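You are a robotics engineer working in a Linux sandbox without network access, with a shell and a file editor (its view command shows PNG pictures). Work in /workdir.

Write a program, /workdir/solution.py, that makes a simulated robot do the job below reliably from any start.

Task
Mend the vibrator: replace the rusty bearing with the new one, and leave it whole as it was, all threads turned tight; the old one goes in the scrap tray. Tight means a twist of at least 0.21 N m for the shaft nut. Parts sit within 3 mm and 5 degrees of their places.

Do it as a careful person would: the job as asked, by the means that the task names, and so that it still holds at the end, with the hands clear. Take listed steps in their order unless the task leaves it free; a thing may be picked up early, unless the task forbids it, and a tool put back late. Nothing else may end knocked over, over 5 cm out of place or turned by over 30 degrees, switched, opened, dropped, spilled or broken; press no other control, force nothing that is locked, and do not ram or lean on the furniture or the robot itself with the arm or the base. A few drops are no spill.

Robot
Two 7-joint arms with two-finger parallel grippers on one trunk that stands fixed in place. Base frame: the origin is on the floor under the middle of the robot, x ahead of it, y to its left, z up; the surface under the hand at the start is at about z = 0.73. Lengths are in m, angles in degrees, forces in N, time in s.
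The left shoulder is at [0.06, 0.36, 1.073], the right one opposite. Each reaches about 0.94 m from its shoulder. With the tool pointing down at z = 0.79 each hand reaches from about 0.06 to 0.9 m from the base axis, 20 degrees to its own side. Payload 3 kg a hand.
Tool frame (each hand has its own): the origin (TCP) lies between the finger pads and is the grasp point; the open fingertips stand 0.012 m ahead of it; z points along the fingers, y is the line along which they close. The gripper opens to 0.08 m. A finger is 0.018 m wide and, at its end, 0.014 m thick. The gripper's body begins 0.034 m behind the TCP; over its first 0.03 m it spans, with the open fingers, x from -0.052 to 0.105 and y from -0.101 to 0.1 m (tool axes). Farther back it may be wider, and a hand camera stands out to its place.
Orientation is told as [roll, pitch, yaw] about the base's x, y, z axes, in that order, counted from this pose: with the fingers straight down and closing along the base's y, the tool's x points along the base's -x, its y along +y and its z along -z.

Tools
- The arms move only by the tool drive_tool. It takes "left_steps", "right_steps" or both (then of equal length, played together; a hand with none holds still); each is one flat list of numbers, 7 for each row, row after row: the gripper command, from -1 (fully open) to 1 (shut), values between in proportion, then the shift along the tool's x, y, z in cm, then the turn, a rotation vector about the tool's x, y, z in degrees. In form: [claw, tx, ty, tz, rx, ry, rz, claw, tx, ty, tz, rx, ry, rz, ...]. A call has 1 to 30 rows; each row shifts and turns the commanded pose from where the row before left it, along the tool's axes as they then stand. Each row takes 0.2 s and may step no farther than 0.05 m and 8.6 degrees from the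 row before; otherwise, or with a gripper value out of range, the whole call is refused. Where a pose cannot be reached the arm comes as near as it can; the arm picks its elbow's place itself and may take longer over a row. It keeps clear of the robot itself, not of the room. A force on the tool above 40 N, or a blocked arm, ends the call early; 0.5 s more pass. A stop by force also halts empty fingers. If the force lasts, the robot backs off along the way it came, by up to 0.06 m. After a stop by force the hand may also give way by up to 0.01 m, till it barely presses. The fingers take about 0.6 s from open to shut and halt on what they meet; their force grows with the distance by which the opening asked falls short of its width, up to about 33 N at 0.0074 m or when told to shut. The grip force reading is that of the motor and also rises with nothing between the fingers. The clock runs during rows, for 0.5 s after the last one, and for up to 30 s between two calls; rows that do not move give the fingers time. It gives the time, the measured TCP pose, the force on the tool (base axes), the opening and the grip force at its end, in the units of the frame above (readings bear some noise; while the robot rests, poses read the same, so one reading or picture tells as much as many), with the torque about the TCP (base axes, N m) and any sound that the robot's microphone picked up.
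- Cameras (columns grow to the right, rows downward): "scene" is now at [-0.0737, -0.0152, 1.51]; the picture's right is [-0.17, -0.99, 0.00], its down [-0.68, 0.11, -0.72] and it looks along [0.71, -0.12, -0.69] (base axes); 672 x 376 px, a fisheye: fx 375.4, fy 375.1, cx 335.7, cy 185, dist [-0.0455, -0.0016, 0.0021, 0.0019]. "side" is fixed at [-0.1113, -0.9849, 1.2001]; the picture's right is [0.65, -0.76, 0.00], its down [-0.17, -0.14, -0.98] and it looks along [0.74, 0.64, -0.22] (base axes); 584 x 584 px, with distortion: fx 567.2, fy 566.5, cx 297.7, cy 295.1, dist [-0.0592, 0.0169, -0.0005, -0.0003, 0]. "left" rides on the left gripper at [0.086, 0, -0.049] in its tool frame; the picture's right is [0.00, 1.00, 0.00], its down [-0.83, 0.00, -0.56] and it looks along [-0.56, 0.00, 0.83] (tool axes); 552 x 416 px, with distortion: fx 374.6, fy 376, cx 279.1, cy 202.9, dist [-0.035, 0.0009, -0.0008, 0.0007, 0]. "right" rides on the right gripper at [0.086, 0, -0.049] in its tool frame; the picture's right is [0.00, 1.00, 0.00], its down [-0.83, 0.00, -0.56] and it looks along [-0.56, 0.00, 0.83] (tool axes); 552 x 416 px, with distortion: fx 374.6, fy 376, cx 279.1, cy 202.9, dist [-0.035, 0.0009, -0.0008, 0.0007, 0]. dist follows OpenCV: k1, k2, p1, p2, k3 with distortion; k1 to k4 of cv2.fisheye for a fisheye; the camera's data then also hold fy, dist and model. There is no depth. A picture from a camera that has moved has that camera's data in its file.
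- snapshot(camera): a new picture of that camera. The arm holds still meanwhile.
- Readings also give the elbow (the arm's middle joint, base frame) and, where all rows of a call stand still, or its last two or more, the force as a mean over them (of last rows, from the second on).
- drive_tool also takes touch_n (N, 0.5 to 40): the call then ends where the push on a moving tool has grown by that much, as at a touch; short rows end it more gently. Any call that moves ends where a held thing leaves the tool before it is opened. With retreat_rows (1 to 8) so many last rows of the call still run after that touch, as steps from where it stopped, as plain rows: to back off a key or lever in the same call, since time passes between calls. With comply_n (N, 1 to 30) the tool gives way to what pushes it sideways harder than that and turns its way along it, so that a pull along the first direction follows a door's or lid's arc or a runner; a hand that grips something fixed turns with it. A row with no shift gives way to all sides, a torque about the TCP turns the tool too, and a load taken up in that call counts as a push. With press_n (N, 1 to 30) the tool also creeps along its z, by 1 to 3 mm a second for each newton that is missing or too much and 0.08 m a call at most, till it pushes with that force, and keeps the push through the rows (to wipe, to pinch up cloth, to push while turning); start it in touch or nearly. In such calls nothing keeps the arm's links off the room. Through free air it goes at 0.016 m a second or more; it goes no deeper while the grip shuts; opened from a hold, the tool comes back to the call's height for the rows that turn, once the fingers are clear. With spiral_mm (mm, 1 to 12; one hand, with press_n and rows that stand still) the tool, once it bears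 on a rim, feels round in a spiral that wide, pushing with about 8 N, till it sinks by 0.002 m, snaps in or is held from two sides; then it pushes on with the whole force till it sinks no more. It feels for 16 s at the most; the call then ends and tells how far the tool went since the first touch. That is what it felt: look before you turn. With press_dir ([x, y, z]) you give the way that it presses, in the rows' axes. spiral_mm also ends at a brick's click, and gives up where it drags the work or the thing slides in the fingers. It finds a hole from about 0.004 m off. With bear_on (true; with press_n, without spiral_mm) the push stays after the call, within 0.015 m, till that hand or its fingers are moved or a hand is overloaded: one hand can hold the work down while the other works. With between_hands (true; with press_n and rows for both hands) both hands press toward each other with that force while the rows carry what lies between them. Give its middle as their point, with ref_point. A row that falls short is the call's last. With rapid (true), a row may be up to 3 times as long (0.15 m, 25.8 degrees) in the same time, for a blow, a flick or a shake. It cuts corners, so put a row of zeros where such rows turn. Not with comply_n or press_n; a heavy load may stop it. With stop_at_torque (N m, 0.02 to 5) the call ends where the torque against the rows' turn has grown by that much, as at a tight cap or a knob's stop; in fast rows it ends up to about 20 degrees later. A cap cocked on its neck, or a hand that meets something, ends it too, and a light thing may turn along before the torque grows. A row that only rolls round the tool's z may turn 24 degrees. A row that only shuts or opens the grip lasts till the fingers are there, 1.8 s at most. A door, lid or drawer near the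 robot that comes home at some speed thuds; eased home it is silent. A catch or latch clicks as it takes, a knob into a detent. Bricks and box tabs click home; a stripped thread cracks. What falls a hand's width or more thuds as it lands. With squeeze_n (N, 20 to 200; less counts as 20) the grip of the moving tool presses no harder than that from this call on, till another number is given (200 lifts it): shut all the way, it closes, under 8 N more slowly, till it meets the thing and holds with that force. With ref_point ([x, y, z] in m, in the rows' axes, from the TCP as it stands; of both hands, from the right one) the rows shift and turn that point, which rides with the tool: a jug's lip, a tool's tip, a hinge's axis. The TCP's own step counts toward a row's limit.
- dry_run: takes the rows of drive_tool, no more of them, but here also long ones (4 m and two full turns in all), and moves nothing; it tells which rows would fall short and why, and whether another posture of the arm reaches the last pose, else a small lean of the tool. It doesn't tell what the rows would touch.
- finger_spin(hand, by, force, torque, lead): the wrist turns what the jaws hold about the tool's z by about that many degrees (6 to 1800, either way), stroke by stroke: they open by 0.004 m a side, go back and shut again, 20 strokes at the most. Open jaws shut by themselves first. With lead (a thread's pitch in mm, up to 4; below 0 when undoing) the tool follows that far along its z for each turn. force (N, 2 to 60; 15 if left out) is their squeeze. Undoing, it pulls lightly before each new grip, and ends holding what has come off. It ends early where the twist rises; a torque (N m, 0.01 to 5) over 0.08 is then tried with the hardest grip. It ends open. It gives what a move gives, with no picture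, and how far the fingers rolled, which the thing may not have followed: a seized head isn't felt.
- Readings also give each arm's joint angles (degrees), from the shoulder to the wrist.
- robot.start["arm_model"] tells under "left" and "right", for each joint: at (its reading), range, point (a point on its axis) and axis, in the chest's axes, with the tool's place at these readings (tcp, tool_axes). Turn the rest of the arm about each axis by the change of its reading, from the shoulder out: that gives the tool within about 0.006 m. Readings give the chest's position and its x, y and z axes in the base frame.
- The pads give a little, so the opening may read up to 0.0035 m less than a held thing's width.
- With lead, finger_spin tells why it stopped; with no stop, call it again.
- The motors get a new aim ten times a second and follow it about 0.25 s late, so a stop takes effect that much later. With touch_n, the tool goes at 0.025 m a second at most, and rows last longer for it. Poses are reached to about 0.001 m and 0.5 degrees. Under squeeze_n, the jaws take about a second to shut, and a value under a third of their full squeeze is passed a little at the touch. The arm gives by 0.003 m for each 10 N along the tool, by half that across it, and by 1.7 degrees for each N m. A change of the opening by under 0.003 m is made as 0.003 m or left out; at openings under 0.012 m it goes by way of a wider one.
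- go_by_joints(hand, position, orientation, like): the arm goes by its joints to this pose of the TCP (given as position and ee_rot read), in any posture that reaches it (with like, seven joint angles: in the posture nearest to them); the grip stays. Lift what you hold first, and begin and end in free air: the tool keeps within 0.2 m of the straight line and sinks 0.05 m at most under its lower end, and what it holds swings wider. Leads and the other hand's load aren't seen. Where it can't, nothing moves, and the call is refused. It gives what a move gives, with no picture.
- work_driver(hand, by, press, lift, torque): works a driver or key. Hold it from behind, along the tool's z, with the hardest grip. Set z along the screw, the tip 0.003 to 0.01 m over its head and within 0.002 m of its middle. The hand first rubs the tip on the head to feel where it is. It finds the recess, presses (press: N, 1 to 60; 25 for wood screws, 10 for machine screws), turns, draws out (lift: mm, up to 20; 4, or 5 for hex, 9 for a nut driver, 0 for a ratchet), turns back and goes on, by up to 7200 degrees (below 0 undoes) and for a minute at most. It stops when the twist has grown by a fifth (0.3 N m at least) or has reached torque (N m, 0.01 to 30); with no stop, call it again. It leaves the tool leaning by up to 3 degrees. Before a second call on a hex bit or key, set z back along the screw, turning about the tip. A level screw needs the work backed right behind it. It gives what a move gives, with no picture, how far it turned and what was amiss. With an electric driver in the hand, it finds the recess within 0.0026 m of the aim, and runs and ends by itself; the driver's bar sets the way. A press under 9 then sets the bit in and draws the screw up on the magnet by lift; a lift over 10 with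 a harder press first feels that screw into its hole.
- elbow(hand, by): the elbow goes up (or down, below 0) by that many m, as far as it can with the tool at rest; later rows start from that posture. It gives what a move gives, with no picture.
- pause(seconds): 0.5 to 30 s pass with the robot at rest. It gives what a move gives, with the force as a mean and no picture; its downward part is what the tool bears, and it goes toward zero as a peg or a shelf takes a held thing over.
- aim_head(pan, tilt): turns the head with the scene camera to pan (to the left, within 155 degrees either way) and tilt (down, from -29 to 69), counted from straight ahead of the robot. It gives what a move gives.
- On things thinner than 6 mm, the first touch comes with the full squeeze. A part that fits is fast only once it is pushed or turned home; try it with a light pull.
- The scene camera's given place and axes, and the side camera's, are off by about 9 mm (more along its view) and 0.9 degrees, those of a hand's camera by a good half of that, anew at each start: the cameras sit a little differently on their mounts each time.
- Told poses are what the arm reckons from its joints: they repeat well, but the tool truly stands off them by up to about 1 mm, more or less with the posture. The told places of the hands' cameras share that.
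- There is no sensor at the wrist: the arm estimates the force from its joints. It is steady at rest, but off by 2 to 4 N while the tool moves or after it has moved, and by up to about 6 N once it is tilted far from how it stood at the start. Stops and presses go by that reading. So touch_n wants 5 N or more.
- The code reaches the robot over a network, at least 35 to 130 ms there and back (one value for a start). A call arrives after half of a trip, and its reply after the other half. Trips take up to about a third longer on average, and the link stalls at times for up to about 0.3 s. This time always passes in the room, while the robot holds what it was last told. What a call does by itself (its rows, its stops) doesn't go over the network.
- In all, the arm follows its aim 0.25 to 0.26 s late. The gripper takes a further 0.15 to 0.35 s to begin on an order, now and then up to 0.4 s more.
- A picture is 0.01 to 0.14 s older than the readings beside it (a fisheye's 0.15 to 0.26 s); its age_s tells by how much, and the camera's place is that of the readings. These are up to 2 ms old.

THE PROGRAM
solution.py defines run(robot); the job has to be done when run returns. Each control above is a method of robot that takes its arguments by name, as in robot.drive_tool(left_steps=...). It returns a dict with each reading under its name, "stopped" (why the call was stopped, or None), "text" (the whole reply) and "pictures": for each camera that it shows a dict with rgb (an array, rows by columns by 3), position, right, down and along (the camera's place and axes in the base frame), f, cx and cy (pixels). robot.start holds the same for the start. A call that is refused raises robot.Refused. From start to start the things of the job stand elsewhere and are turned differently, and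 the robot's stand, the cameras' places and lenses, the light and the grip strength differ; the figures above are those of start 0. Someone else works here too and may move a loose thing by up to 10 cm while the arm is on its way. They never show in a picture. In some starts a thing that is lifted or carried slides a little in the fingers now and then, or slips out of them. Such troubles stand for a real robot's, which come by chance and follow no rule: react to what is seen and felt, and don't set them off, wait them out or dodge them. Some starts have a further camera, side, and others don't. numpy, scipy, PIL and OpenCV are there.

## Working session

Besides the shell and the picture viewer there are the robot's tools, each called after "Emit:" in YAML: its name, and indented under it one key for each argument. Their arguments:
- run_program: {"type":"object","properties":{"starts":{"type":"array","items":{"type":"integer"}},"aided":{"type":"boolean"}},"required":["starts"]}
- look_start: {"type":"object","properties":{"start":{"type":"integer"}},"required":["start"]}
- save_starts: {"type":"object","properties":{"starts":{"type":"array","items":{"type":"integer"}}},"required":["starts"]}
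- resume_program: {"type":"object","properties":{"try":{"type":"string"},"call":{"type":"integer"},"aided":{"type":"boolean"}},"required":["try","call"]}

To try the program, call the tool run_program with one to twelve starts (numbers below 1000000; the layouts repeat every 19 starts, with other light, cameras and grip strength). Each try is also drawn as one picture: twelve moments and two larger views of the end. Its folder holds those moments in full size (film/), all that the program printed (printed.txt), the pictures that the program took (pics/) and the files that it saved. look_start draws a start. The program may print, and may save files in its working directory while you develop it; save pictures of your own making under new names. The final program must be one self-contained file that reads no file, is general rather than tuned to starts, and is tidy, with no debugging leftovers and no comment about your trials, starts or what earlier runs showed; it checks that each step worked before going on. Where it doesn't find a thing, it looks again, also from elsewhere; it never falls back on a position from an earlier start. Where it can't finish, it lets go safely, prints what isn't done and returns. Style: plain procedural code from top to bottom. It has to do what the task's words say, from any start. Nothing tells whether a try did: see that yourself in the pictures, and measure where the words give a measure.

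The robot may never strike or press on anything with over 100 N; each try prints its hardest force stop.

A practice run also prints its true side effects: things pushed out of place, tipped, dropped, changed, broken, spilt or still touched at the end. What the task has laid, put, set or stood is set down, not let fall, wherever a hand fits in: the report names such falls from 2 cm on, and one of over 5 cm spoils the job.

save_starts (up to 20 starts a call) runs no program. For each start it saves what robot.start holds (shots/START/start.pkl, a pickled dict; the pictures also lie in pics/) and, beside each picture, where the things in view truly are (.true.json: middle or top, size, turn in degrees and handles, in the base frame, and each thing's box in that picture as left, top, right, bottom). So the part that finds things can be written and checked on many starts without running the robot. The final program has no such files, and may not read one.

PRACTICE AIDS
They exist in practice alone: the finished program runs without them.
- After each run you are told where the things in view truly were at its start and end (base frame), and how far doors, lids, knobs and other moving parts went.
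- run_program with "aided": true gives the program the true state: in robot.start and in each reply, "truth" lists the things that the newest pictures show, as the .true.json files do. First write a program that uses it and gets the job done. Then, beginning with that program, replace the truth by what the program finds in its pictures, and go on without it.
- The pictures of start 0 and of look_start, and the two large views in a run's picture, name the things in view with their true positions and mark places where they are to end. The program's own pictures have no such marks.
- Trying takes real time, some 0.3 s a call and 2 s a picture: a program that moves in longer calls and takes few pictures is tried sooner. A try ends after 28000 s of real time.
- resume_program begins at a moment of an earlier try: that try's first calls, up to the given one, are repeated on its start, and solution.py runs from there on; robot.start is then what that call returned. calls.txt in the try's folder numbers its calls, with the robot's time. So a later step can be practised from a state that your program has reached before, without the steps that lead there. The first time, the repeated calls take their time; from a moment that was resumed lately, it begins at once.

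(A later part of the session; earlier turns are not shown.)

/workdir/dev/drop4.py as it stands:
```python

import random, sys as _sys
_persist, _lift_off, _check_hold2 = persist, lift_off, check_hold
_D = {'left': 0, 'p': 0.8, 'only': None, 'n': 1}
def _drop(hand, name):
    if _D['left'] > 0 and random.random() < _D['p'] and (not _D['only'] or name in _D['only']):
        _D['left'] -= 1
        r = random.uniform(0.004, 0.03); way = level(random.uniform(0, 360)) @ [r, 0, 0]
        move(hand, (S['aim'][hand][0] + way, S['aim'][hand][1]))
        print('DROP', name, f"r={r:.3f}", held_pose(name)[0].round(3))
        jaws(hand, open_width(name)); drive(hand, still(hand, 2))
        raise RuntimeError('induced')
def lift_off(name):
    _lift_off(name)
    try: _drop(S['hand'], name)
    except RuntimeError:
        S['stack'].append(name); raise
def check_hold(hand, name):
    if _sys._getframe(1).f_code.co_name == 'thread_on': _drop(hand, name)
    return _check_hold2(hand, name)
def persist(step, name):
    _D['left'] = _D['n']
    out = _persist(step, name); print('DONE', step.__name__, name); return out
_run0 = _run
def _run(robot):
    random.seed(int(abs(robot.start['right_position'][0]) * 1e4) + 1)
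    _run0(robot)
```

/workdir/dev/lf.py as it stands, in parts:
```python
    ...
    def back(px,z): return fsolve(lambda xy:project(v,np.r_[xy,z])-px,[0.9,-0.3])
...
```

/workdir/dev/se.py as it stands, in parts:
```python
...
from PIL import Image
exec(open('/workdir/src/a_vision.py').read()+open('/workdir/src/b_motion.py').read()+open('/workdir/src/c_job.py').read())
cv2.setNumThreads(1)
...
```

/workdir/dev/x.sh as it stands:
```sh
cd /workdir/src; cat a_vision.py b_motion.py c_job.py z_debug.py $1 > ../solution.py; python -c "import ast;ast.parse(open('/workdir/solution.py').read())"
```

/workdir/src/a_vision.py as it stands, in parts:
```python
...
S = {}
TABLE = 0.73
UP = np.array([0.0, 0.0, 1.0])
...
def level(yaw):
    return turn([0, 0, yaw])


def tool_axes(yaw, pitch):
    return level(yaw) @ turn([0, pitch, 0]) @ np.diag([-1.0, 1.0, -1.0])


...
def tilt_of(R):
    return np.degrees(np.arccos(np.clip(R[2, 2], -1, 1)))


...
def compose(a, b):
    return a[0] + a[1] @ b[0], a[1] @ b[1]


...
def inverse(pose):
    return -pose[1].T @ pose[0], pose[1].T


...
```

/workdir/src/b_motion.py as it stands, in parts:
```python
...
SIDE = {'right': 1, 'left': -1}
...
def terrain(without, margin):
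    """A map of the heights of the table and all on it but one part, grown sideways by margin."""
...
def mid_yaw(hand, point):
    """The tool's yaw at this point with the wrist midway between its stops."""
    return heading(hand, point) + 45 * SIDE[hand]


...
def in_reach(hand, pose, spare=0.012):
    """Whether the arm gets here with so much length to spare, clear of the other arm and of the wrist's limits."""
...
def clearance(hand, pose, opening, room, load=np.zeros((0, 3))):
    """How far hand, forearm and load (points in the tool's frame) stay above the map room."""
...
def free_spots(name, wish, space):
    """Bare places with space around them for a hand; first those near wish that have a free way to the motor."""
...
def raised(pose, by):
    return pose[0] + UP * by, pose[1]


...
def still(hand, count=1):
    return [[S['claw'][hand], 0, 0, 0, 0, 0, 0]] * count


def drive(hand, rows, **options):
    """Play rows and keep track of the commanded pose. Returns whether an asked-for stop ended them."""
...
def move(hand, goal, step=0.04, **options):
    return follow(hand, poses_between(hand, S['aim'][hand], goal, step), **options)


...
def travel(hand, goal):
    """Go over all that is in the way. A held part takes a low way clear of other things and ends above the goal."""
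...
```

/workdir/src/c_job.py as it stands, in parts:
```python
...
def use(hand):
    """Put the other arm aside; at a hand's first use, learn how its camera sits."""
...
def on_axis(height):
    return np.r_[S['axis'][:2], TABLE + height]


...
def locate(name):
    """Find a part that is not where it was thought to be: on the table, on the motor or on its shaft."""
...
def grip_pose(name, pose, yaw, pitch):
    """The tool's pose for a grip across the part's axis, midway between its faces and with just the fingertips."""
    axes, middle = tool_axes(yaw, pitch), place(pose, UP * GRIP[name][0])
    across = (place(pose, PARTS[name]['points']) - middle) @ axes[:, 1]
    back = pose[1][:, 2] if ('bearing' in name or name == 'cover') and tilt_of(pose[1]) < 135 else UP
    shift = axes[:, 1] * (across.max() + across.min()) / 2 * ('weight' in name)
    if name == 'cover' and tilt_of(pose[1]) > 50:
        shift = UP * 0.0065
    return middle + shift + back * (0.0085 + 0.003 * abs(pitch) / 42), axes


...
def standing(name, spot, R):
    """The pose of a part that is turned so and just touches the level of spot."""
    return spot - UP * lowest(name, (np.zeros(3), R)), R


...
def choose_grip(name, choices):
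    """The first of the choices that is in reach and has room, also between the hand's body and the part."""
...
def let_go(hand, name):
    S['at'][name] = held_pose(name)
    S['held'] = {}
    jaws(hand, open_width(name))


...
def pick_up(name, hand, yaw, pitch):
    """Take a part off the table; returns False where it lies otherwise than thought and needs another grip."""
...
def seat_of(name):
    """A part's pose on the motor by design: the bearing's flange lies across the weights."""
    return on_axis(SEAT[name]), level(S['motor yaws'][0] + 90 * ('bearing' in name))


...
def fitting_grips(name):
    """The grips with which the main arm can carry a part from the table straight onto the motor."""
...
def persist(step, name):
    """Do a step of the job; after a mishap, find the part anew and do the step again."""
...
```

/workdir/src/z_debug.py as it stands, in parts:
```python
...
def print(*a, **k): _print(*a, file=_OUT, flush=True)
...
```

```bash
cd /workdir; cut -c1-210 runs/055_start318/trace.txt | grep -v "PIC\|follow<travel<search\|^== search\|T \(new\|half\|shaft\|rusty\|scrap\|spacer\)" | head -150 | awk '{print}' | grep -v "sweep\|fingertips_over\|feel<drag\|move<drag"
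```

```text
        T weight cover [0.719, -0.268, 0.784] -9.0 97
== put_on ['cover']
== restage ['cover']
== pick_up ['cover', 'right', np.float64(82.65335068092014), -25]
#2 [655] follow<travel<pick_up<restage r n=21  p [0.7111, -0.3167, 0.8438] e [-0.1, -25.3, 82.9] F [-0.2, 0.9, 1.2] Mz 0.25 o 0.0496 g 0.1 
      find cover [725.8, -212.1, 791.8] yaw -97.6 tilt 97.9 q 0.60 [0.18, 0.16, 0.15, 0.14] 
#4 [656] follow<move<settle<pick_up r n=2  p [0.7124, -0.3169, 0.8304] e [-0.2, -25.3, 82.8] F [-0.8, -2.8, 2.8] Mz 0.1 o 0.0498 g 0.2 stopped in row 2 (right hand): the force on the tool passed its limit at 40
Trouble with the cover: stopped in row 2 (right hand): the force on the tool passed its limit at 40 N (the readings are from after the stop).
== make_safe []
#5 [660] follow<move<feel<make_safe r n=14 {'touch_n': 20} p [0.7117, -0.3163, 0.8906] e [-0.1, -25.3, 82.8] F [0.1, -0.3, 0.2] Mz -0.05 o 0.0496 g 0.0 
== locate ['cover']
      find cover [702.5, -200.7, 916.0] yaw -96.1 tilt 88.0 q 0.26 | [677.6, -179.6, 879.3] yaw 61.3 tilt 9.5 q 0.21 [np.float32(0.21), np.float32(0.21), np.float32(0.21), np.float32(0.21)] NONE
      find cover [725.5, -212.1, 791.7] yaw -96.2 tilt 97.7 q 1.01 | [714.6, -301.2, 779.4] yaw 68.9 tilt 82.2 q 0.74 [np.float32(0.74), np.float32(0.27), np.float32(0.27), np.float32(0.26)] 
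== put_on ['cover']
== restage ['cover']
== pick_up ['cover', 'right', np.float64(82.95088608918442), -25]
#19 [712] follow<travel<pick_up<restage r n=13  p [0.7118, -0.3188, 0.8443] e [-0.2, -24.9, 83.3] F [-0.9, 0.5, 1.5] Mz 0.04 o 0.0496 g 0.1 
      find cover [725.8, -212.0, 791.5] yaw -96.4 tilt 97.7 q 0.64 [0.18, 0.16, 0.13, 0.13] 
#21 [714] follow<move<settle<pick_up r n=2  p [0.7125, -0.3195, 0.8295] e [-0.2, -25.0, 83.2] F [0.0, -0.2, 0.7] Mz 0.12 o 0.0496 g 0.0 stopped in row 2 (right hand): the force on the tool passed its limit at 4
Trouble with the cover: stopped in row 2 (right hand): the force on the tool passed its limit at 40 N (the readings are from after the stop).
== make_safe []
#22 [717] follow<move<feel<make_safe r n=13 {'touch_n': 20} p [0.7122, -0.3192, 0.8883] e [-0.2, -24.9, 83.2] F [-0.6, -0.1, -0.6] Mz -0.06 o 0.0496 g 0.0 
== locate ['cover']
        T weight cover [0.719, -0.268, 0.784] -8.0 97
      find cover [686.9, -255.4, 921.7] yaw 87.8 tilt 91.1 q 0.29 | [697.6, -198.0, 921.7] yaw -103.0 tilt 89.2 q 0.23 [np.float32(0.23), np.float32(0.22), np.float32(0.22), np.float32(0.22)] NONE
      find cover [724.7, -212.1, 791.5] yaw -102.6 tilt 97.7 q 0.90 | [715.1, -301.5, 779.3] yaw 79.4 tilt 82.2 q 0.78 [np.float32(0.78), np.float32(0.28), np.float32(0.28), np.float32(0.26)] 
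== put_on ['cover']
== restage ['cover']
== pick_up ['cover', 'right', np.float64(-96.25377734057818), 47]
#36 [776] follow<travel<pick_up<restage r n=30  p [0.6366, -0.3218, 0.8747] e [-0.3, 38.8, -57.7] F [-2.1, -0.5, 1.6] Mz -0.02 o 0.0496 g 0.0 
#37 [778] follow<travel<pick_up<restage r n=8  p [0.7126, -0.3205, 0.8417] e [-0.1, 46.9, -96.2] F [-1.5, 0.9, -0.1] Mz 0.15 o 0.0496 g 0.1 
      find cover [725.5, -211.8, 791.2] yaw -102.8 tilt 97.7 q 0.81 [0.12, 0.11, 0.09, 0.07] 
#39 [779] follow<move<settle<pick_up r n=2  p [0.7134, -0.3202, 0.8249] e [-0.1, 46.9, -96.1] F [-1.3, -1.5, 1.5] Mz 0.18 o 0.0498 g 0.2 stopped in row 2 (right hand): the force on the tool passed its limit at 
Trouble with the cover: stopped in row 2 (right hand): the force on the tool passed its limit at 40 N (the readings are from after the stop).
== make_safe []
#40 [783] follow<move<feel<make_safe r n=14 {'touch_n': 20} p [0.7135, -0.3203, 0.8857] e [0.0, 46.9, -96.1] F [-0.4, 0.6, 0.2] Mz -0.05 o 0.0496 g 0.0 
== locate ['cover']
      find cover [700.4, -166.7, 919.3] yaw -94.0 tilt 89.8 q 0.24 | [707.0, -203.1, 968.0] yaw 167.0 tilt 147.8 q 0.21 [np.float32(0.21), np.float32(0.21), np.float32(0.21), np.float32(0.21)] NONE
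      find cover [725.0, -212.2, 791.8] yaw -98.1 tilt 97.8 q 0.92 | [715.2, -301.5, 779.6] yaw 83.0 tilt 82.2 q 0.81 [np.float32(0.81), np.float32(0.29), np.float32(0.28), np.float64(0.28)] 
== put_on ['cover']
== restage ['cover']
== pick_up ['cover', 'right', np.float64(-96.3051935846557), 47]
#54 [841] follow<travel<pick_up<restage r n=30  p [0.6363, -0.3222, 0.8768] e [-0.5, 39.0, -57.7] F [-1.4, -1.1, 0.0] Mz 0.09 o 0.0496 g 0.1 
#55 [843] follow<travel<pick_up<restage r n=8  p [0.7125, -0.321, 0.8432] e [0.0, 46.8, -96.4] F [-1.5, -0.2, 0.6] Mz 0.09 o 0.0496 g 0.0 
      find cover [724.9, -211.8, 791.0] yaw -98.3 tilt 97.8 q 0.80 [0.11, 0.1, 0.09, 0.09] 
#57 [844] follow<move<settle<pick_up r n=2  p [0.7131, -0.3202, 0.8246] e [-0.1, 46.9, -96.4] F [-1.5, -1.4, 1.1] Mz -0.02 o 0.0496 g 0.4 stopped in row 2 (right hand): the force on the tool passed its limit at
Trouble with the cover: stopped in row 2 (right hand): the force on the tool passed its limit at 40 N (the readings are from after the stop).
== make_safe []
#58 [848] follow<move<feel<make_safe r n=14 {'touch_n': 20} p [0.7129, -0.3211, 0.8852] e [0.0, 46.8, -96.4] F [-2.2, -0.4, 0.1] Mz -0.11 o 0.0496 g 0.0 
== locate ['cover']
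      find cover [704.2, -153.7, 883.2] yaw 176.9 tilt 20.1 q 0.24 | [702.6, -166.4, 918.8] yaw -102.4 tilt 89.2 q 0.24 [np.float32(0.24), np.float32(0.22), np.float32(0.21), np.float32(0.21)] NONE
      find cover [725.0, -212.0, 791.4] yaw -95.5 tilt 97.8 q 0.96 | [715.2, -301.3, 779.3] yaw 91.8 tilt 82.2 q 0.76 [np.float32(0.76), np.float32(0.34), np.float64(0.3), np.float32(0.28)] 
== put_on ['cover']
== restage ['cover']
== pick_up ['cover', 'right', np.float64(-96.31224285824182), 47]
#72 [912] follow<travel<pick_up<restage r n=30  p [0.6362, -0.322, 0.8762] e [0.0, 38.8, -57.7] F [-0.6, -1.4, 0.9] Mz 0.03 o 0.0496 g 0.1 
#73 [914] follow<travel<pick_up<restage r n=8  p [0.7134, -0.321, 0.843] e [-0.2, 47.3, -96.4] F [-1.5, 0.1, -0.1] Mz -0.01 o 0.0496 g 0.0 
      find cover [725.3, -211.6, 791.4] yaw -95.7 tilt 97.8 q 0.82 [0.14, 0.11, 0.09, 0.08] 
#75 [915] follow<move<settle<pick_up r n=2  p [0.7133, -0.3218, 0.8219] e [-0.2, 47.2, -96.3] F [-1.4, -1.0, 0.7] Mz 0.01 o 0.0496 g 0.1 stopped in row 2 (right hand): the force on the tool passed its limit at 
Trouble with the cover: stopped in row 2 (right hand): the force on the tool passed its limit at 40 N (the readings are from after the stop).
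== make_safe []
#76 [918] follow<move<feel<make_safe r n=13 {'touch_n': 20} p [0.7139, -0.3212, 0.8826] e [-0.1, 47.2, -96.3] F [-1.8, 1.0, 0.0] Mz 0.01 o 0.0496 g 0.0 
== locate ['cover']
      find cover [698.1, -198.2, 922.4] yaw -102.8 tilt 88.8 q 0.27 | [702.2, -170.8, 919.7] yaw -107.6 tilt 90.5 q 0.24 [np.float32(0.24), np.float32(0.21), np.float32(0.2), np.float32(0.2)] NONE
      find cover [724.9, -212.2, 791.7] yaw -106.0 tilt 97.7 q 0.99 | [715.0, -301.6, 779.7] yaw 74.9 tilt 82.3 q 0.81 [np.float32(0.81), np.float32(0.3), np.float64(0.29), np.float32(0.29)] 
== put_on ['cover']
== restage ['cover']
== pick_up ['cover', 'right', np.float64(-96.33138178083117), 47]
#90 [981] follow<travel<pick_up<restage r n=30  p [0.6369, -0.3218, 0.8765] e [0.0, 39.1, -57.7] F [-1.1, -1.2, 1.7] Mz -0.02 o 0.0496 g 0.0 
#91 [983] follow<travel<pick_up<restage r n=8  p [0.7133, -0.3206, 0.8444] e [0.2, 47.1, -96.4] F [-0.9, 0.4, 2.2] Mz 0.13 o 0.0496 g 0.0 
      find cover [725.3, -212.0, 791.6] yaw -106.2 tilt 97.7 q 0.79 [0.12, 0.11, 0.09, 0.08] 
#93 [984] follow<move<settle<pick_up r n=2  p [0.7127, -0.3204, 0.8247] e [0.1, 47.1, -96.4] F [-1.4, -1.6, 1.9] Mz 0.16 o 0.0496 g 0.1 stopped in row 2 (right hand): the force on the tool passed its limit at 4
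Trouble with the cover: stopped in row 2 (right hand): the force on the tool passed its limit at 40 N (the readings are from after the stop).
== make_safe []
#94 [988] follow<move<feel<make_safe r n=14 {'touch_n': 20} p [0.7125, -0.3198, 0.8842] e [0.2, 47.0, -96.4] F [-0.7, 0.3, 0.0] Mz -0.14 o 0.0496 g 0.1 
== locate ['cover']
      find cover [686.4, -256.9, 923.4] yaw 78.8 tilt 92.4 q 0.27 | [699.9, -200.6, 919.7] yaw -102.1 tilt 91.4 q 0.21 [np.float32(0.21), np.float32(0.2), np.float32(0.2), np.float32(0.2)] NONE
      find cover [725.1, -212.1, 791.4] yaw -96.5 tilt 97.7 q 0.96 | [714.9, -301.4, 779.4] yaw 94.8 tilt 82.4 q 0.79 [np.float32(0.79), np.float32(0.62), np.float32(0.43), np.float32(0.28)] 
== put_on ['cover']
== restage ['cover']
== pick_up ['cover', 'right', np.float64(-96.53561288994486), 47]
#108 [1053] follow<travel<pick_up<restage r n=30  p [0.6362, -0.3215, 0.8759] e [-0.6, 39.0, -57.8] F [-2.8, -1.6, 0.9] Mz -0.03 o 0.0496 g 0.1 
#109 [1055] follow<travel<pick_up<restage r n=8  p [0.7132, -0.3197, 0.8424] e [-0.2, 46.8, -96.6] F [-1.4, -0.7, 0.2] Mz 0.05 o 0.0496 g 0.1 
      find cover [725.4, -211.9, 791.2] yaw -96.7 tilt 97.7 q 0.80 [0.16, 0.1, 0.1, 0.09] 
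#111 [1056] follow<move<settle<pick_up r n=2  p [0.7124, -0.3198, 0.8252] e [-0.1, 46.8, -96.5] F [-0.3, -1.1, 1.0] Mz 0.23 o 0.0496 g 0.1 stopped in row 2 (right hand): the force on the tool passed its limit a
Trouble with the cover: stopped in row 2 (right hand): the force on the tool passed its limit at 40 N (the readings are from after the stop).
== make_safe []
#112 [1060] follow<move<feel<make_safe r n=13 {'touch_n': 20} p [0.7123, -0.3192, 0.8841] e [-0.2, 46.7, -96.5] F [-0.4, 0.5, 0.5] Mz -0.02 o 0.0496 g 0.0 
== locate ['cover']
      find cover [703.2, -166.8, 922.5] yaw -122.4 tilt 91.0 q 0.27 | [701.3, -152.0, 885.2] yaw 178.2 tilt 19.6 q 0.25 [np.float32(0.25), np.float32(0.25), np.float32(0.22), np.float32(0.22)] NONE
      find cover [725.1, -212.1, 791.8] yaw -96.7 tilt 97.7 q 1.04 | [714.8, -301.3, 779.4] yaw 80.3 tilt 82.3 q 0.75 [np.float32(0.75), np.float32(0.35), np.float32(0.3), np.float64(0.29)] 
== put_on ['cover']
== restage ['cover']
== pick_up ['cover', 'right', np.float64(83.19010082264977), -25]
#126 [1121] follow<travel<pick_up<restage r n=13  p [0.7131, -0.3196, 0.8427] e [0.1, -24.8, 83.4] F [0.2, 0.7, 0.1] Mz -0.03 o 0.0496 g 0.0 
      find cover [725.3, -211.9, 791.5] yaw -96.9 tilt 97.7 q 0.65 [0.17, 0.16, 0.13, 0.13] 
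#128 [1122] follow<move<settle<pick_up r n=2  p [0.7134, -0.3193, 0.8119] e [0.0, -24.8, 83.0] F [-0.3, 0.5, 0.3] Mz 0.14 o 0.0496 g 0.0 
#129 [1123] follow<move<settle<pick_up r n=2  p [0.7124, -0.3193, 0.8133] e [0.0, -24.8, 83.0] F [-0.3, 0.0, 0.1] Mz 0.04 o 0.0496 g 0.0 
#130 [1126] follow<move<feel<<genexpr> r n=9 {'touch_n': 8} p [0.7118, -0.3195, 0.7833] e [0.0, -24.8, 83.0] F [-0.2, 1.5, 1.2] Mz 0.18 o 0.0496 g 0.0 
#131 [1128] jaws<close_on<pick_up<restage r n=2  p [0.7118, -0.3195, 0.7834] e [0.0, -24.8, 83.1] F [-0.6, 0.9, 1.0] Mz 0.21 o 0.0248 g 34.0 
== set_down ['cover']
#132 [1134] follow<travel<set_down<restage r n=25  p [0.5407, -0.4957, 0.858] e [-0.3, 72.2, 82.8] F [2.9, 0.2, -2.0] Mz -0.15 o 0.0248 g 34.3 
        T weight cover [0.54, -0.507, 0.806] 4.0 7
      held cover [538.7, -513.9, 749.8] yaw -97.3 tilt 7.1  change [13.1, -0.5, 0.5] yaw -0.5 tilt 7.8
#134 [1136] follow<travel<set_down<restage r n=3  p [0.5417, -0.4957, 0.8618] e [-0.3, 65.2, 82.8] F [0.3, 0.0, -0.8] Mz -0.04 o 0.0248 g 33.9 
        T weight cover [0.541, -0.501, 0.809] 4.0 0
      held cover [541.3, -500.5, 752.3] yaw -97.8 tilt 0.1  change [-0.2, -0.1, 0.1] yaw -0.6 tilt 0.1
#136 [1141] follow<move<feel<lower_onto r n=30 {'touch_n': 7} p [0.5416, -0.4958, 0.8392] e [0.2, 65.4, 83.2] F [1.4, -0.8, 2.3] Mz -0.08 o 0.0248 g 34.3 TOUCH row 22
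#137 [1142] jaws<let_go<lower_onto<set_down r n=2  p [0.5416, -0.4959, 0.8392] e [0.2, 65.4, 83.2] F [1.9, -0.7, 1.4] Mz -0.09 o 0.0498 g 0.1 
#138 [1144] follow<move<lower_onto<set_down r n=3  p [0.5412, -0.4956, 0.899] e [0.3, 65.2, 83.4] F [1.8, -0.1, 0.8] Mz -0.12 o 0.0498 g 0.2 
        T weight cover [0.541, -0.501, 0.786] 4.0 0
      find cover [541.0, -500.3, 729.8] yaw -0.0 tilt 0.0 q 0.67 [0.32, 0.1, 0.1] 
== pick_up ['cover', 'right', 0, 0]
#140 [1149] follow<travel<pick_up<put_on r n=22  p [0.5405, -0.5005, 0.897] e [-0.1, 0.0, 0.1] F [-0.1, 0.5, 0.4] Mz 0.02 o 0.0498 g 0.2 
      find cover [540.9, -500.8, 729.8] yaw 0.6 tilt 0.0 q 0.82 [0.2, 0.17, 0.16] 
#142 [1150] follow<move<settle<pick_up r n=2  p [0.5404, -0.501, 0.8665] e [-0.1, 0.0, 0.6] F [0.1, 0.7, 2.0] Mz 0.22 o 0.0498 g 0.0 
#143 [1151] follow<move<settle<pick_up r n=2  p [0.5405, -0.501, 0.8666] e [-0.1, 0.0, 0.6] F [0.4, 1.0, 2.0] Mz 0.19 o 0.0498 g 0.0 
#144 [1154] follow<move<feel<<genexpr> r n=9 {'touch_n': 8} p [0.5409, -0.5006, 0.8371] e [-0.1, 0.0, 0.6] F [-0.4, 0.1, 0.0] Mz 0.31 o 0.0498 g 0.1 
#145 [1155] jaws<close_on<pick_up<put_on r n=2  p [0.5409, -0.5007, 0.8372] e [-0.1, 0.0, 0.6] F [-0.5, -1.7, -0.2] Mz 0.25 o 0.025 g 34.4 
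#146 [1161] follow<travel<thread_on<put_on r n=23  p [0.729, -0.1486, 1.0069] e [-0.1, 0.1, 0.6] F [-0.8, 0.4, -1.7] Mz 0.04 o 0.025 g 33.6 
        T weight cover [0.729, -0.149, 0.956] 4.0 0
      held cover [728.9, -148.5, 899.6] yaw 0.9 tilt 0.0  change [0.0, 0.2, 0.1] yaw 0.3 tilt 0.1
#148 [1162] follow<move<settle<thread_on r n=2  p [0.7292, -0.1488, 1.002] e [-0.1, 0.0, 0.6] F [0.4, -0.1, -1.9] Mz 0.3 o 0.025 g 34.3 
#149 [1163] follow<move<settle<thread_on r n=2  p [0.7292, -0.1498, 1.0032] e [-0.1, 0.0, 0.6] F [-0.2, -0.3, -1.9] Mz 0.18 o 0.025 g 33.9 
#150 [1164] follow<move<settle<thread_on r n=2  p [0.7292, -0.1497, 1.0031] e [-0.1, 0.0, 0.6] F [-0.3, -0.2, -2.2] Mz 0.18 o 0.025 g 34.1 
#151 [1171] follow<move<feel<thread_on r n=30 {'touch_n': 7} p [0.7296, -0.1496, 0.9183] e [-0.1, 0.0, 0.6] F [-0.2, 0.8, -1.2] Mz 0.1 o 0.025 g 34.4 TOUCH row 30
#152 [1174] follow<move<feel<press_home r n=13 {'touch_n': 35} p [0.7299, -0.1499, 0.917] e [0.0, -0.6, 0.5] F [-8.8, -2.8, 27.5] Mz -0.04 o 0.025 g 34.1  heard: snap
COVER ['snap']
#153 [1177] jaws<let_go<put_on<put_on r n=2  p [0.7299, -0.1498, 0.917] e [0.0, -0.5, 0.5] F [-0.1, 0.4, 0.4] Mz -0.01 o 0.049 g 0.0 
#154 [1178] follow<move<put_on<put_on r n=3  p [0.7294, -0.1495, 0.9468] e [-0.5, 0.0, 0.5] F [0.6, 0.0, 0.4] Mz -0.01 o 0.049 g 0.1 
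        T weight cover [0.73, -0.15, 0.867] 5.0 0
      find cover [729.8, -149.6, 810.0] yaw 0.8 tilt 0.0 q 0.78 [] 
HOME cover [ 0.1  0.2 -0. ]
DONE
== make_safe []
#156 [1183] follow<travel<park<stand_back r n=21  p [0.4207, -0.5607, 1.1143] e [-0.2, 0.1, -29.0] F [0.8, 0.9, 0.9] Mz 0.03 o 0.049 g 0.0 
#157 [1184] park<stand_back<_run<run r n=2  p [0.4208, -0.5608, 1.1133] e [-0.2, 0.1, -29.0] F [1.1, 1.1, 0.2] Mz 0.18 o 0.049 g 0.0 
#158 [1186] park<stand_back<_run<run go_by_joints {'hand': 'right', 'position': [0.42, -0.5601, 1.113], 'orientation': [0, 0, -29.054604099077153], 'like': [-29.054604099077153, -25, 0, 138, 0, 67, 0]} 
END 1185.9 calls 158 pics 64 cpu 268
```

```bash
cd /workdir; python - <<'E'
p='/workdir/src/c_job.py'
s=open(p).read()
def rep(old,new):
    global s
    assert s.count(old)==1,old
    s=s.replace(old,new)
rep("""        shift = UP * 0.0065
""","""        # A fallen cover is taken above the middle of its knob, and outside the rim that may overhang it.
        shift = UP * 0.0065 + back * (0.001 + max(-0.05 * back[2], 0))
""")
open(p,'w').write(s)
E
cat > dev/drop6.py <<'E'

import random
_run0, _survey = _run, survey
def _run(robot):
    random.seed(int(abs(robot.start['right_position'][0]) * 1e4) + 1)
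    _run0(robot)
def _push_over():
    p = S['at']['cover'][0]
    for _ in range(10):
        a = random.uniform(0, 360); ahead = level(a)[:, 0]
        start, way = np.r_[p[:2], TABLE + 0.116] - 0.04 * ahead, 0.12 * ahead
        hand = S['main']; axes = tool_axes(mid_yaw(hand, start), 0)
        if in_reach(hand, (start, axes)) and in_reach(hand, (start + way, axes)):
            S['claw'][use(hand)] = 0.95
            travel(hand, (start + UP * 0.02, axes)); move(hand, (start, axes))
            print('PUSH', round(a))
            move(hand, (start + way * 0.3 - UP * 0.003, axes), 0.01); move(hand, (start + way + UP * 0.01, axes), 0.02); move(hand, raised(S['aim'][hand], 0.06))
            drive(hand, still(hand, 5))
            return
def survey():
    _survey(); S['home']['old bearing'] = seat_of('old bearing')
    for k in range(3):
        persist(take_off, 'cover'); _push_over(); locate('cover'); persist(put_on, 'cover'); print('DONE cycle', k)
    raise LookupError('test over')
E
sh dev/x.sh /workdir/dev/drop6.py
```

```text
(no output)
```

Emit:
run_program:
  starts: [319,320,321,322]
  aided: true

```text
start 319: the program ran to its end; ended at 366 s after 161 calls; force stops 0; side effects: none; picture: runs/056_start319/film.png
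truly, at the start (base frame, m): new bearing middle [0.602, -0.069, 0.74], turned 98.0 degrees; weight cover middle [0.68, -0.2, 0.867], turned -90.0 degrees; scrap tray top [0.772, 0.102, 0.734], turned -66.0 degrees
truly, at the end (base frame, m): new bearing middle [0.602, -0.069, 0.74], turned 98.0 degrees; weight cover middle [0.68, -0.2, 0.867], turned -116.0 degrees; scrap tray top [0.772, 0.102, 0.734], turned -66.0 degrees

start 320: the program ran to its end; ended at 435 s after 176 calls; force stops 0; side effects: none; picture: runs/056_start320/film.png
truly, at the start (base frame, m): new bearing middle [0.463, 0.017, 0.74], turned -23.0 degrees; weight cover middle [0.68, -0.1, 0.867], turned -90.0 degrees; scrap tray top [0.801, 0.123, 0.734], turned 85.0 degrees; scrap tray middle [0.801, 0.123, 0.745], turned 85.0 degrees; leaflet middle [0.933, -0.293, 0.863], turned -92.0 degrees
truly, at the end (base frame, m): new bearing middle [0.463, 0.017, 0.74], turned -23.0 degrees; weight cover middle [0.68, -0.1, 0.867], turned -82.0 degrees; scrap tray top [0.801, 0.123, 0.734], turned 85.0 degrees

start 321: the program ran to its end; ended at 478 s after 192 calls; force stops 0; side effects: none; picture: runs/056_start321/film.png
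truly, at the start (base frame, m): new bearing middle [0.549, 0.228, 0.74], turned 84.0 degrees; weight cover middle [0.68, 0.1, 0.867], turned -90.0 degrees; scrap tray top [0.941, 0.226, 0.734], turned -87.0 degrees
truly, at the end (base frame, m): new bearing middle [0.549, 0.228, 0.74], turned 84.0 degrees; weight cover middle [0.68, 0.1, 0.867], turned -59.0 degrees; scrap tray top [0.941, 0.226, 0.734], turned -87.0 degrees

start 322: the program ran to its end; ended at 369 s after 159 calls; force stops 0; side effects: none; picture: runs/056_start322/film.png
truly, at the start (base frame, m): new bearing middle [0.55, 0.001, 0.74], turned 73.0 degrees; weight cover middle [0.68, -0.05, 0.867], turned -90.0 degrees; scrap tray top [0.753, 0.132, 0.734], turned -23.0 degrees; scrap tray middle [0.753, 0.132, 0.745], turned -23.0 degrees
truly, at the end (base frame, m): new bearing middle [0.55, 0.001, 0.74], turned 73.0 degrees; weight cover middle [0.68, -0.05, 0.867], turned -125.0 degrees; scrap tray top [0.753, 0.132, 0.734], turned -23.0 degrees
```

```bash
cd /workdir; for n in 319 320 321 322; do echo "--- $n"; cut -c1-170 runs/056_start$n/trace.txt | grep  "PUSH\|DONE\|T weight cover.* [0-9][0-9][0-9]\?$\|== pick_up\|== drag\|== tip\|Trouble\|Giving"; done
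```

```text
--- 319
PUSH 66
== pick_up ['cover', 'right', 0, 0]
DONE cycle 0
PUSH 87
== pick_up ['cover', 'right', 0, 0]
DONE cycle 1
PUSH 35
== pick_up ['cover', 'right', 0, 0]
DONE cycle 2
Giving up: test over. Not done: take off (cover), take off (nut), take off (upper weight), take off (lower weight), take off (spacer), take off (old bearing), scrap (old 
--- 320
Trouble with the cover: stopped in row 15 (right hand): the held thing left the tool.
== pick_up ['cover', 'right', np.float64(410.7999500881169), 0]
PUSH 332
== pick_up ['cover', 'right', 0, 0]
DONE cycle 0
PUSH 105
== pick_up ['cover', 'right', 0, 0]
DONE cycle 1
PUSH 205
== pick_up ['cover', 'right', 0, 0]
DONE cycle 2
Giving up: test over. Not done: take off (cover), take off (nut), take off (upper weight), take off (lower weight), take off (spacer), take off (old bearing), scrap (old 
--- 321
PUSH 38
== pick_up ['cover', 'left', 0, 0]
Trouble with the cover: stopped in row 9 (left hand): the held thing left the tool.
== pick_up ['cover', 'left', 0, 0]
DONE cycle 0
PUSH 104
== pick_up ['cover', 'left', 0, 0]
DONE cycle 1
Trouble with the cover: stopped in row 25 (left hand): the held thing left the tool.
== pick_up ['cover', 'left', np.float64(-31.543694300265102), 0]
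PUSH 333
== pick_up ['cover', 'left', 0, 0]
DONE cycle 2
Giving up: test over. Not done: take off (cover), take off (nut), take off (upper weight), take off (lower weight), take off (spacer), take off (old bearing), scrap (old 
--- 322
PUSH 61
== pick_up ['cover', 'right', 0, 0]
DONE cycle 0
PUSH 67
== pick_up ['cover', 'right', 0, 0]
DONE cycle 1
PUSH 298
== pick_up ['cover', 'right', 0, 0]
DONE cycle 2
Giving up: test over. Not done: take off (cover), take off (nut), take off (upper weight), take off (lower weight), take off (spacer), take off (old bearing), scrap (old 
```

```bash
cd /workdir; for d in runs/0[3-5]*; do f=$d/printed.txt; [ -s $d/trace.txt ] && f=$d/trace.txt; grep -h "left the tool\|has left the fingers" $f | grep "^Trouble" | sed "s|^|$(basename $d) |"; done | sed 's/Trouble with the //; s/: stopped in row/ row/; s/(\(left\|right\) hand).*//' | awk '{printf "%s; ", $0}'; echo; ls runs | cut -d_ -f1 | sort | uniq -c | awk '$1>3{printf "%s:%s ", $2,$1}'; echo; for n in 320 321; do grep -A6 "held thing left" runs/056_start$n/trace.txt | grep "held thing left\|T weight" | cut -c1-200; done
```

```text
030_start161 upper weight row 6 ; 031_start188 spacer row 14 ; 032_start204 cover row 6 ; 032_start206 nut row 7 ; 032_start206 nut row 4 ; 032_start206 spacer row 21 ; 032_start209 nut row 12 ; 035_start204 nut row 6 ; 035_start211 upper weight row 16 ; 035_start211 old bearing row 10 ; 035_start211 old bearing row 4 ; 036_start204 cover row 13 ; 036_start204 lower weight row 11 ; 036_start204 old bearing row 16 ; 036_start204 new bearing row 14 ; 036_start213 upper weight row 5 ; 036_start213 old bearing row 12 ; 036_start213 new bearing row 10 ; 036_start213 upper weight row 13 ; 036_start215 old bearing row 20 ; 036_start215 old bearing row 4 ; 036_start215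 upper weight row 7 ; 036_start215 cover row 17 ; 036_start218 lower weight row 11 ; 036_start218 old bearing row 4 ; 036_start222 lower weight row 7 ; 036_start223 nut row 9 ; 036_start223 nut row 4 ; 036_start223 nut row 9 ; 036_start223 spacer row 13 ; 036_start223 new bearing row 4 ; 037_start230 spacer row 18 ; 037_start234 nut row 22 ; 037_start234 lower weight row 4 ; 042_start1000 old bearing row 5 ; 042_start1001 new bearing row 7 ; 042_start1005 nut row 6 ; 042_start1010 cover row 13 ; 043_start2019 new bearing row 6 ; 043_start2019 nut row 8 ; 043_start2021 upper weight row 7 ; 047_start3026 spacer row 20 ; 047_start3026 spacer row 8 ; 047_start3026 spacer row 6 ; 047_start3027 nut row 16 ; 047_start3027 spacer row 15 ; 047_start3027 old bearing row 18 ; 047_start3027 new bearing row 4 ; 047_start3027 spacer row 8 ; 050_start302 old bearing row 28 ; 050_start303 nut row 7 ; 050_start303 nut row 8 ; 050_start303 old bearing row 4 ; 050_start303 spacer row 8 ; 051_start303 lower weight row 8 ; 051_start305 spacer row 9 ; 051_start307 cover row 19 ; 051_start307 lower weight row 13 ; 051_start307 old bearing row 11 ; 051_start308 new bearing row 12 ; 051_start308 new bearing row 8 ; 051_start310 spacer row 12 ; 052_start314 cover row 15 ; 053_start316 cover row 15 ; 056_start320 cover row 15 ; 056_start321 cover row 9 ; 056_start321 cover row 25 ; 
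014:4 015:4 021:12 022:6 023:8 024:12 027:12 028:4 029:12 031:6 032:12 035:8 036:12 037:12 042:12 043:12 047:12 050:8 051:8 052:6 053:4 056:4 
#31 [57] follow<travel<set_down<take_off r n=23  p [0.5786, -0.3433, 0.8558] e [0.2, -0.2, -1.1] F [-1.5, 2.3, 0.1] Mz 0.02 o 0.0 g 30.1 stopped in row 15 (right hand): the held thing left the tool;  
Trouble with the cover: stopped in row 15 (right hand): the held thing left the tool.
#56 [124] follow<travel<thread_on<put_on l n=25  p [0.6168, 0.4077, 0.8616] e [0.3, -0.5, 1.4] F [0.4, -1.5, 0.7] Mz -0.04 o 0.0 g 29.0 stopped in row 9 (left hand): the held thing left the tool;  is 
Trouble with the cover: stopped in row 9 (left hand): the held thing left the tool.
#141 [331] follow<travel<set_down<take_off l n=25  p [0.4984, 0.4575, 0.8538] e [-0.2, -1.5, 0.1] F [0.4, 0.2, -0.6] Mz -0.02 o 0.0 g 26.0 stopped in row 25 (left hand): the held thing left the tool; 
Trouble with the cover: stopped in row 25 (left hand): the held thing left the tool.
```

```bash
cd /workdir; cat > dev/drop6.py <<'E'

import random
_run0, _survey, _all_grips = _run, survey, all_grips
_K = [0]
def _run(robot):
    random.seed(int(abs(robot.start['right_position'][0]) * 1e4) + 1)
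    _run0(robot)
def all_grips(name, hands):
    grips = _all_grips(name, hands)
    if tilt_of(S['at'][name][1]) > 50 and _K[0] != 1: grips.sort(key=lambda g: g[2] != -13)
    return grips
def _lay():
    while not pick_up('cover', *choose_grip('cover', fitting_grips('cover'))): pass
    hand = S['main']; held = S['held']['cover'][1]
    for _ in range(400):
        spots = free_spots('cover', on_axis(0) + [-0.2, -0.3 * SIDE[hand], 0], 1)[:150]
        spot = spots[random.randrange(len(spots))]
        axes = tool_axes(random.uniform(0, 360), 66)
        goal = compose(standing('cover', spot + UP * 0.003, axes @ held[1]), inverse(held))
        if in_reach(hand, goal, 0.04) and clearance(hand, goal, 0.05, terrain('cover', 0.03)) > 0: break
    travel(hand, goal); move(hand, goal); print('LAY'); let_go(hand, 'cover'); drive(hand, still(hand, 3))
    move(hand, (goal[0] - 0.04 * goal[1][:, 2] + UP * 0.02, goal[1])); move(hand, raised(S['aim'][hand], 0.08))
def survey():
    _survey(); S['home']['old bearing'] = seat_of('old bearing')
    persist(take_off, 'cover')
    for k in range(4):
        _K[0] = k
        persist(lambda name: _lay(), 'cover'); locate('cover'); persist(restage, 'cover'); print('DONE cycle', k)
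    persist(put_on, 'cover')
    raise LookupError('test over')
E
sh dev/x.sh /workdir/dev/drop6.py
```

```text
(no output)
```

Emit:
run_program:
  starts: [319,322,323,324]
  aided: true

```text
start 319: the program ran to its end; ended at 522 s after 217 calls; force stops 0; side effects: none; picture: runs/057_start319/film.png
truly, at the start (base frame, m): new bearing middle [0.602, -0.069, 0.74], turned 98.0 degrees; weight cover middle [0.68, -0.2, 0.867], turned -90.0 degrees; scrap tray top [0.772, 0.102, 0.734], turned -66.0 degrees
truly, at the end (base frame, m): new bearing middle [0.602, -0.069, 0.74], turned 98.0 degrees; weight cover middle [0.68, -0.2, 0.867], turned 150.0 degrees; scrap tray top [0.772, 0.102, 0.734], turned -66.0 degrees

start 322: the program ran to its end; ended at 506 s after 216 calls; force stops 0; side effects: none; picture: runs/057_start322/film.png
truly, at the start (base frame, m): new bearing middle [0.55, 0.001, 0.74], turned 73.0 degrees; weight cover middle [0.68, -0.05, 0.867], turned -90.0 degrees; scrap tray top [0.753, 0.132, 0.734], turned -23.0 degrees; scrap tray middle [0.753, 0.132, 0.745], turned -23.0 degrees
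truly, at the end (base frame, m): new bearing middle [0.553, 0.003, 0.74], turned 71.0 degrees; half-moon weight middle [0.668, -0.05, 0.855], turned -90.0 degrees; weight cover middle [0.68, -0.05, 0.867], turned 103.0 degrees; rusty bearing middle [0.68, -0.05, 0.827], turned -90.0 degrees; scrap tray top [0.753, 0.132, 0.734], turned -23.0 degrees

start 323: the program ran to its end; ended at 459 s after 189 calls; force stops 0; side effects: none; picture: runs/057_start323/film.png
truly, at the start (base frame, m): new bearing middle [0.436, -0.072, 0.74], turned -19.0 degrees; weight cover middle [0.73, -0.15, 0.867], turned -90.0 degrees; scrap tray top [0.778, 0.143, 0.734], turned -102.0 degrees
truly, at the end (base frame, m): new bearing middle [0.436, -0.072, 0.74], turned -19.0 degrees; weight cover middle [0.73, -0.15, 0.867], turned 55.0 degrees; scrap tray top [0.778, 0.143, 0.734], turned -102.0 degrees

start 324: the program ran to its end; ended at 648 s after 249 calls; force stops 0; side effects: none; picture: runs/057_start324/film.png
truly, at the start (base frame, m): new bearing middle [0.78, 0.12, 0.74], turned 162.0 degrees; weight cover middle [0.73, 0.0, 0.867], turned -90.0 degrees; scrap tray top [0.753, 0.285, 0.734], turned -86.0 degrees; scrap tray middle [0.753, 0.285, 0.745], turned -86.0 degrees
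truly, at the end (base frame, m): new bearing middle [0.78, 0.12, 0.74], turned 162.0 degrees; half-moon weight middle [0.718, 0.0, 0.855], turned -90.0 degrees; half-moon weight middle [0.718, 0.0, 0.867], turned -90.0 degrees; weight cover middle [0.73, 0.0, 0.867], turned 69.0 degrees; rusty bearing middle [0.73, 0.0, 0.827], turned -90.0 degrees; scrap tray top [0.753, 0.285, 0.734], turned -86.0 degrees
```

```bash
cd /workdir; for n in 319 322 323 324; do echo "--- $n"; cut -c1-150 runs/057_start$n/trace.txt | grep  "LAY\|DONE\|T weight cover.* \([5-9][0-9]\|1[0-9][0-9]\)$\|== pick_up.*float\|== drag\|== tip\|Trouble\|jaws<let_go<lower" | sed 's/np.float64//; s/jaws<let_go<lower_onto<set_down//; s/F \[.*//' | awk '{printf "%s | ", $0} /DONE/{print ""}' | tr -s ' '; echo; done
```

```text
--- 319
#35 [63] r n=2 p [0.4997, -0.5598, 0.8368] e [0.0, 0.0, 0.8] | Trouble with the cover: stopped in row 29 (right hand): the held thing left the tool. | LAY | T weight cover [0.46, -0.499, 0.781] 151.0 90 | == pick_up ['cover', 'right', (61.19841042937466), -13] | #82 [204] r n=2 p [0.4975, -0.5646, 0.842] e [-0.6, 71.0, 60.4] | DONE cycle 0 | 
LAY | T weight cover [0.45, -0.501, 0.781] 174.0 90 | == pick_up ['cover', 'right', (83.99483737665362), 47] | #121 [298] r n=2 p [0.4991, -0.5682, 0.8439] e [-0.1, -29.0, 84.3] | DONE cycle 1 | 
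LAY | T weight cover [0.437, -0.573, 0.78] 164.0 90 | == pick_up ['cover', 'right', (254.38432491889748), -13] | #159 [392] r n=2 p [0.4995, -0.5619, 0.8396] e [1.0, 62.1, -105.0] | DONE cycle 2 | 
LAY | T weight cover [0.568, -0.511, 0.78] -178.0 90 | == pick_up ['cover', 'right', (92.50395145130739), -13] | #195 [482] r n=2 p [0.4988, -0.5545, 0.8403] e [-0.3, 66.3, 92.2] | DONE cycle 3 | 

--- 322
#34 [61] r n=2 p [0.5016, -0.4196, 0.8365] e [-0.1, 0.1, -1.1] | LAY | T weight cover [0.599, -0.367, 0.78] 10.0 90 | == pick_up ['cover', 'right', (280.08848837257375), -13] | #68 [146] r n=2 p [0.5195, -0.3983, 0.8425] e [-0.1, 71.9, -79.8] | DONE cycle 0 | 
LAY | T weight cover [0.527, -0.224, 0.781] -155.0 90 | == pick_up ['cover', 'right', (114.84989263267035), 47] | #102 [240] r n=2 p [0.5025, -0.3249, 0.8435] e [0.0, -43.1, 115.0] | DONE cycle 1 | 
LAY | T weight cover [0.422, -0.27, 0.78] -175.0 90 | == pick_up ['cover', 'left', (274.4701220174801), -13] | #153 [364] l n=2 p [0.3569, -0.0652, 0.8388] e [1.0, 68.0, -130.0] | DONE cycle 2 | 
LAY | T weight cover [0.486, -0.406, 0.78] 161.0 90 | == pick_up ['cover', 'right', (70.73687230691033), -13] | #192 [462] r n=2 p [0.5018, -0.4169, 0.8403] e [0.4, 62.0, 71.2] | DONE cycle 3 | 

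--- 323
#32 [59] r n=2 p [0.5391, -0.5, 0.8363] e [0.1, 0.2, -0.1] | LAY | T weight cover [0.516, -0.506, 0.78] 159.0 90 | == pick_up ['cover', 'right', (69.48455012503335), -13] | #65 [141] r n=2 p [0.5416, -0.4989, 0.8399] e [0.2, 61.3, 69.4] | DONE cycle 0 | 
LAY | T weight cover [0.597, -0.409, 0.78] -5.0 90 | == pick_up ['cover', 'right', (-94.96104553348322), 47] | #101 [240] r n=2 p [0.5409, -0.4935, 0.8429] e [0.4, -43.0, -95.3] | DONE cycle 1 | 
LAY | T weight cover [0.469, -0.411, 0.78] 173.0 90 | == pick_up ['cover', 'right', (263.00860086435114), -13] | #135 [330] r n=2 p [0.5405, -0.4981, 0.8404] e [0.8, 72.0, -96.0] | DONE cycle 2 | 
LAY | T weight cover [0.577, -0.585, 0.78] -24.0 90 | == pick_up ['cover', 'right', (65.58573451851544), -13] | #169 [419] r n=2 p [0.5418, -0.4973, 0.8402] e [-0.2, 61.9, 65.1] | DONE cycle 3 | 

--- 324
#35 [63] r n=2 p [0.5408, -0.3607, 0.8368] e [-0.1, -0.1, -1.3] | LAY | T weight cover [0.664, -0.31, 0.78] -166.0 90 | == pick_up ['cover', 'right', (103.74572463358194), -13] | Trouble with the cover: stopped in row 6 (right hand): the held thing left the tool. | T weight cover [0.665, -0.308, 0.781] -169.0 90 | == pick_up ['cover', 'right', (100.84553868630101), -13] | Trouble with the cover: stopped in row 7 (right hand): the held thing left the tool. | T weight cover [0.57, -0.324, 0.781] 179.0 90 | == pick_up ['cover', 'right', (88.73356484335831), -13] | #104 [260] r n=2 p [0.5398, -0.3643, 0.8425] e [0.7, 71.0, 89.2] | DONE cycle 0 | 
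LAY | T weight cover [0.538, -0.347, 0.78] 168.0 90 | == pick_up ['cover', 'right', (-101.76508160769058), 47] | #138 [353] r n=2 p [0.5428, -0.3944, 0.8518] e [-0.5, -43.3, -101.8] | DONE cycle 1 | 
LAY | T weight cover [0.447, -0.237, 0.781] -167.0 90 | == pick_up ['cover', 'left', (283.44051699458737), -13] | #189 [474] l n=2 p [0.502, 0.0024, 0.8431] e [0.2, 71.0, -122.3] | DONE cycle 2 | 
LAY | T weight cover [0.658, -0.308, 0.78] 11.0 90 | == pick_up ['cover', 'right', (100.83046967957112), -13] | #230 [608] r n=2 p [0.5406, -0.365, 0.8406] e [0.1, 72.0, 100.9] | DONE cycle 3 | 
```

```bash
cd /workdir; cp src/a_vision.py dev/a_v8.py; cp src/b_motion.py dev/b_v8.py; cp src/c_job.py dev/c_v8.py; cp dev/drop4.py dev/drop7.py; echo "_D.update(only=['nut','upper weight','lower weight','spacer','old bearing','new bearing'], p=0.4)" >> dev/drop7.py; sh dev/x.sh /workdir/dev/drop7.py
```

```text
(no output)
```

Emit:
run_program:
  starts: [325,326,327,328]
  aided: true

```text
start 325: the program ran to its end; ended at 939 s after 372 calls; force stops 0; side effects: none; picture: runs/058_start325/film.png
truly, at the start (base frame, m): new bearing middle [0.627, 0.071, 0.74], turned 32.0 degrees; weight cover middle [0.78, -0.1, 0.867], turned -90.0 degrees; scrap tray top [0.827, 0.173, 0.734], turned -60.0 degrees; scrap tray middle [0.827, 0.173, 0.745], turned -60.0 degrees
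truly, at the end (base frame, m): new bearing middle [0.627, 0.071, 0.74], turned 32.0 degrees; half-moon weight middle [0.428, -0.198, 0.736], turned -91.0 degrees; half-moon weight middle [0.428, -0.32, 0.736], turned 91.0 degrees; shaft nut middle [0.541, -0.259, 0.738], turned 144.0 degrees; weight cover middle [0.601, -0.459, 0.786], turned -90.0 degrees; rusty bearing middle [0.78, -0.1, 0.827], turned -90.0 degrees; scrap tray top [0.827, 0.173, 0.734], turned -60.0 degrees

start 326: the program ran to its end; ended at 1870 s after 701 calls; force stops 0; side effects: none; picture: runs/058_start326/film.png
truly, at the start (base frame, m): new bearing middle [0.567, 0.204, 0.74], turned -171.0 degrees; weight cover middle [0.68, -0.05, 0.867], turned -90.0 degrees; scrap tray top [0.725, 0.236, 0.734], turned -51.0 degrees
truly, at the end (base frame, m): new bearing middle [0.68, -0.049, 0.827], turned -90.0 degrees; half-moon weight middle [0.448, -0.08, 0.736], turned -90.0 degrees; half-moon weight middle [0.349, -0.138, 0.736], turned -95.0 degrees; shaft nut middle [0.444, -0.224, 0.738], turned 124.0 degrees; weight cover middle [0.499, -0.421, 0.786], turned -90.0 degrees; rusty bearing middle [0.742, 0.225, 0.744], turned -101.0 degrees; scrap tray top [0.725, 0.236, 0.734], turned -51.0 degrees

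start 327: the program ran to its end; ended at 401 s after 167 calls; force stops 1, the hardest at 40 N; side effects: none; picture: runs/058_start327/film.png
truly, at the start (base frame, m): new bearing middle [0.586, 0.316, 0.74], turned 173.0 degrees; weight cover middle [0.68, 0.0, 0.867], turned -90.0 degrees; scrap tray top [0.922, 0.176, 0.734], turned -68.0 degrees
truly, at the end (base frame, m): new bearing middle [0.586, 0.316, 0.74], turned 173.0 degrees; half-moon weight middle [0.668, 0.0, 0.855], turned -90.0 degrees; half-moon weight middle [0.8, 0.01, 0.736], turned -24.0 degrees; shaft nut middle [0.421, -0.16, 0.738], turned -82.0 degrees; weight cover middle [0.454, -0.418, 0.786], turned -91.0 degrees; rusty bearing middle [0.68, 0.0, 0.827], turned -90.0 degrees; scrap tray top [0.922, 0.176, 0.734], turned -68.0 degrees

start 328: the program ran to its end; ended at 861 s after 434 calls; force stops 0; side effects: none; picture: runs/058_start328/film.png
truly, at the start (base frame, m): new bearing middle [0.58, -0.027, 0.74], turned 153.0 degrees; weight cover middle [0.68, -0.2, 0.867], turned -90.0 degrees; scrap tray top [0.765, 0.1, 0.734], turned -102.0 degrees
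truly, at the end (base frame, m): new bearing middle [0.681, -0.2, 0.827], turned 90.0 degrees; spacer collar middle [0.681, -0.2, 0.843], turned -81.0 degrees; half-moon weight middle [0.669, -0.199, 0.855], turned -93.0 degrees; weight cover middle [0.68, -0.2, 0.867], turned -89.0 degrees; rusty bearing middle [0.771, 0.107, 0.744], turned -55.0 degrees; scrap tray top [0.765, 0.1, 0.734], turned -102.0 degrees
```

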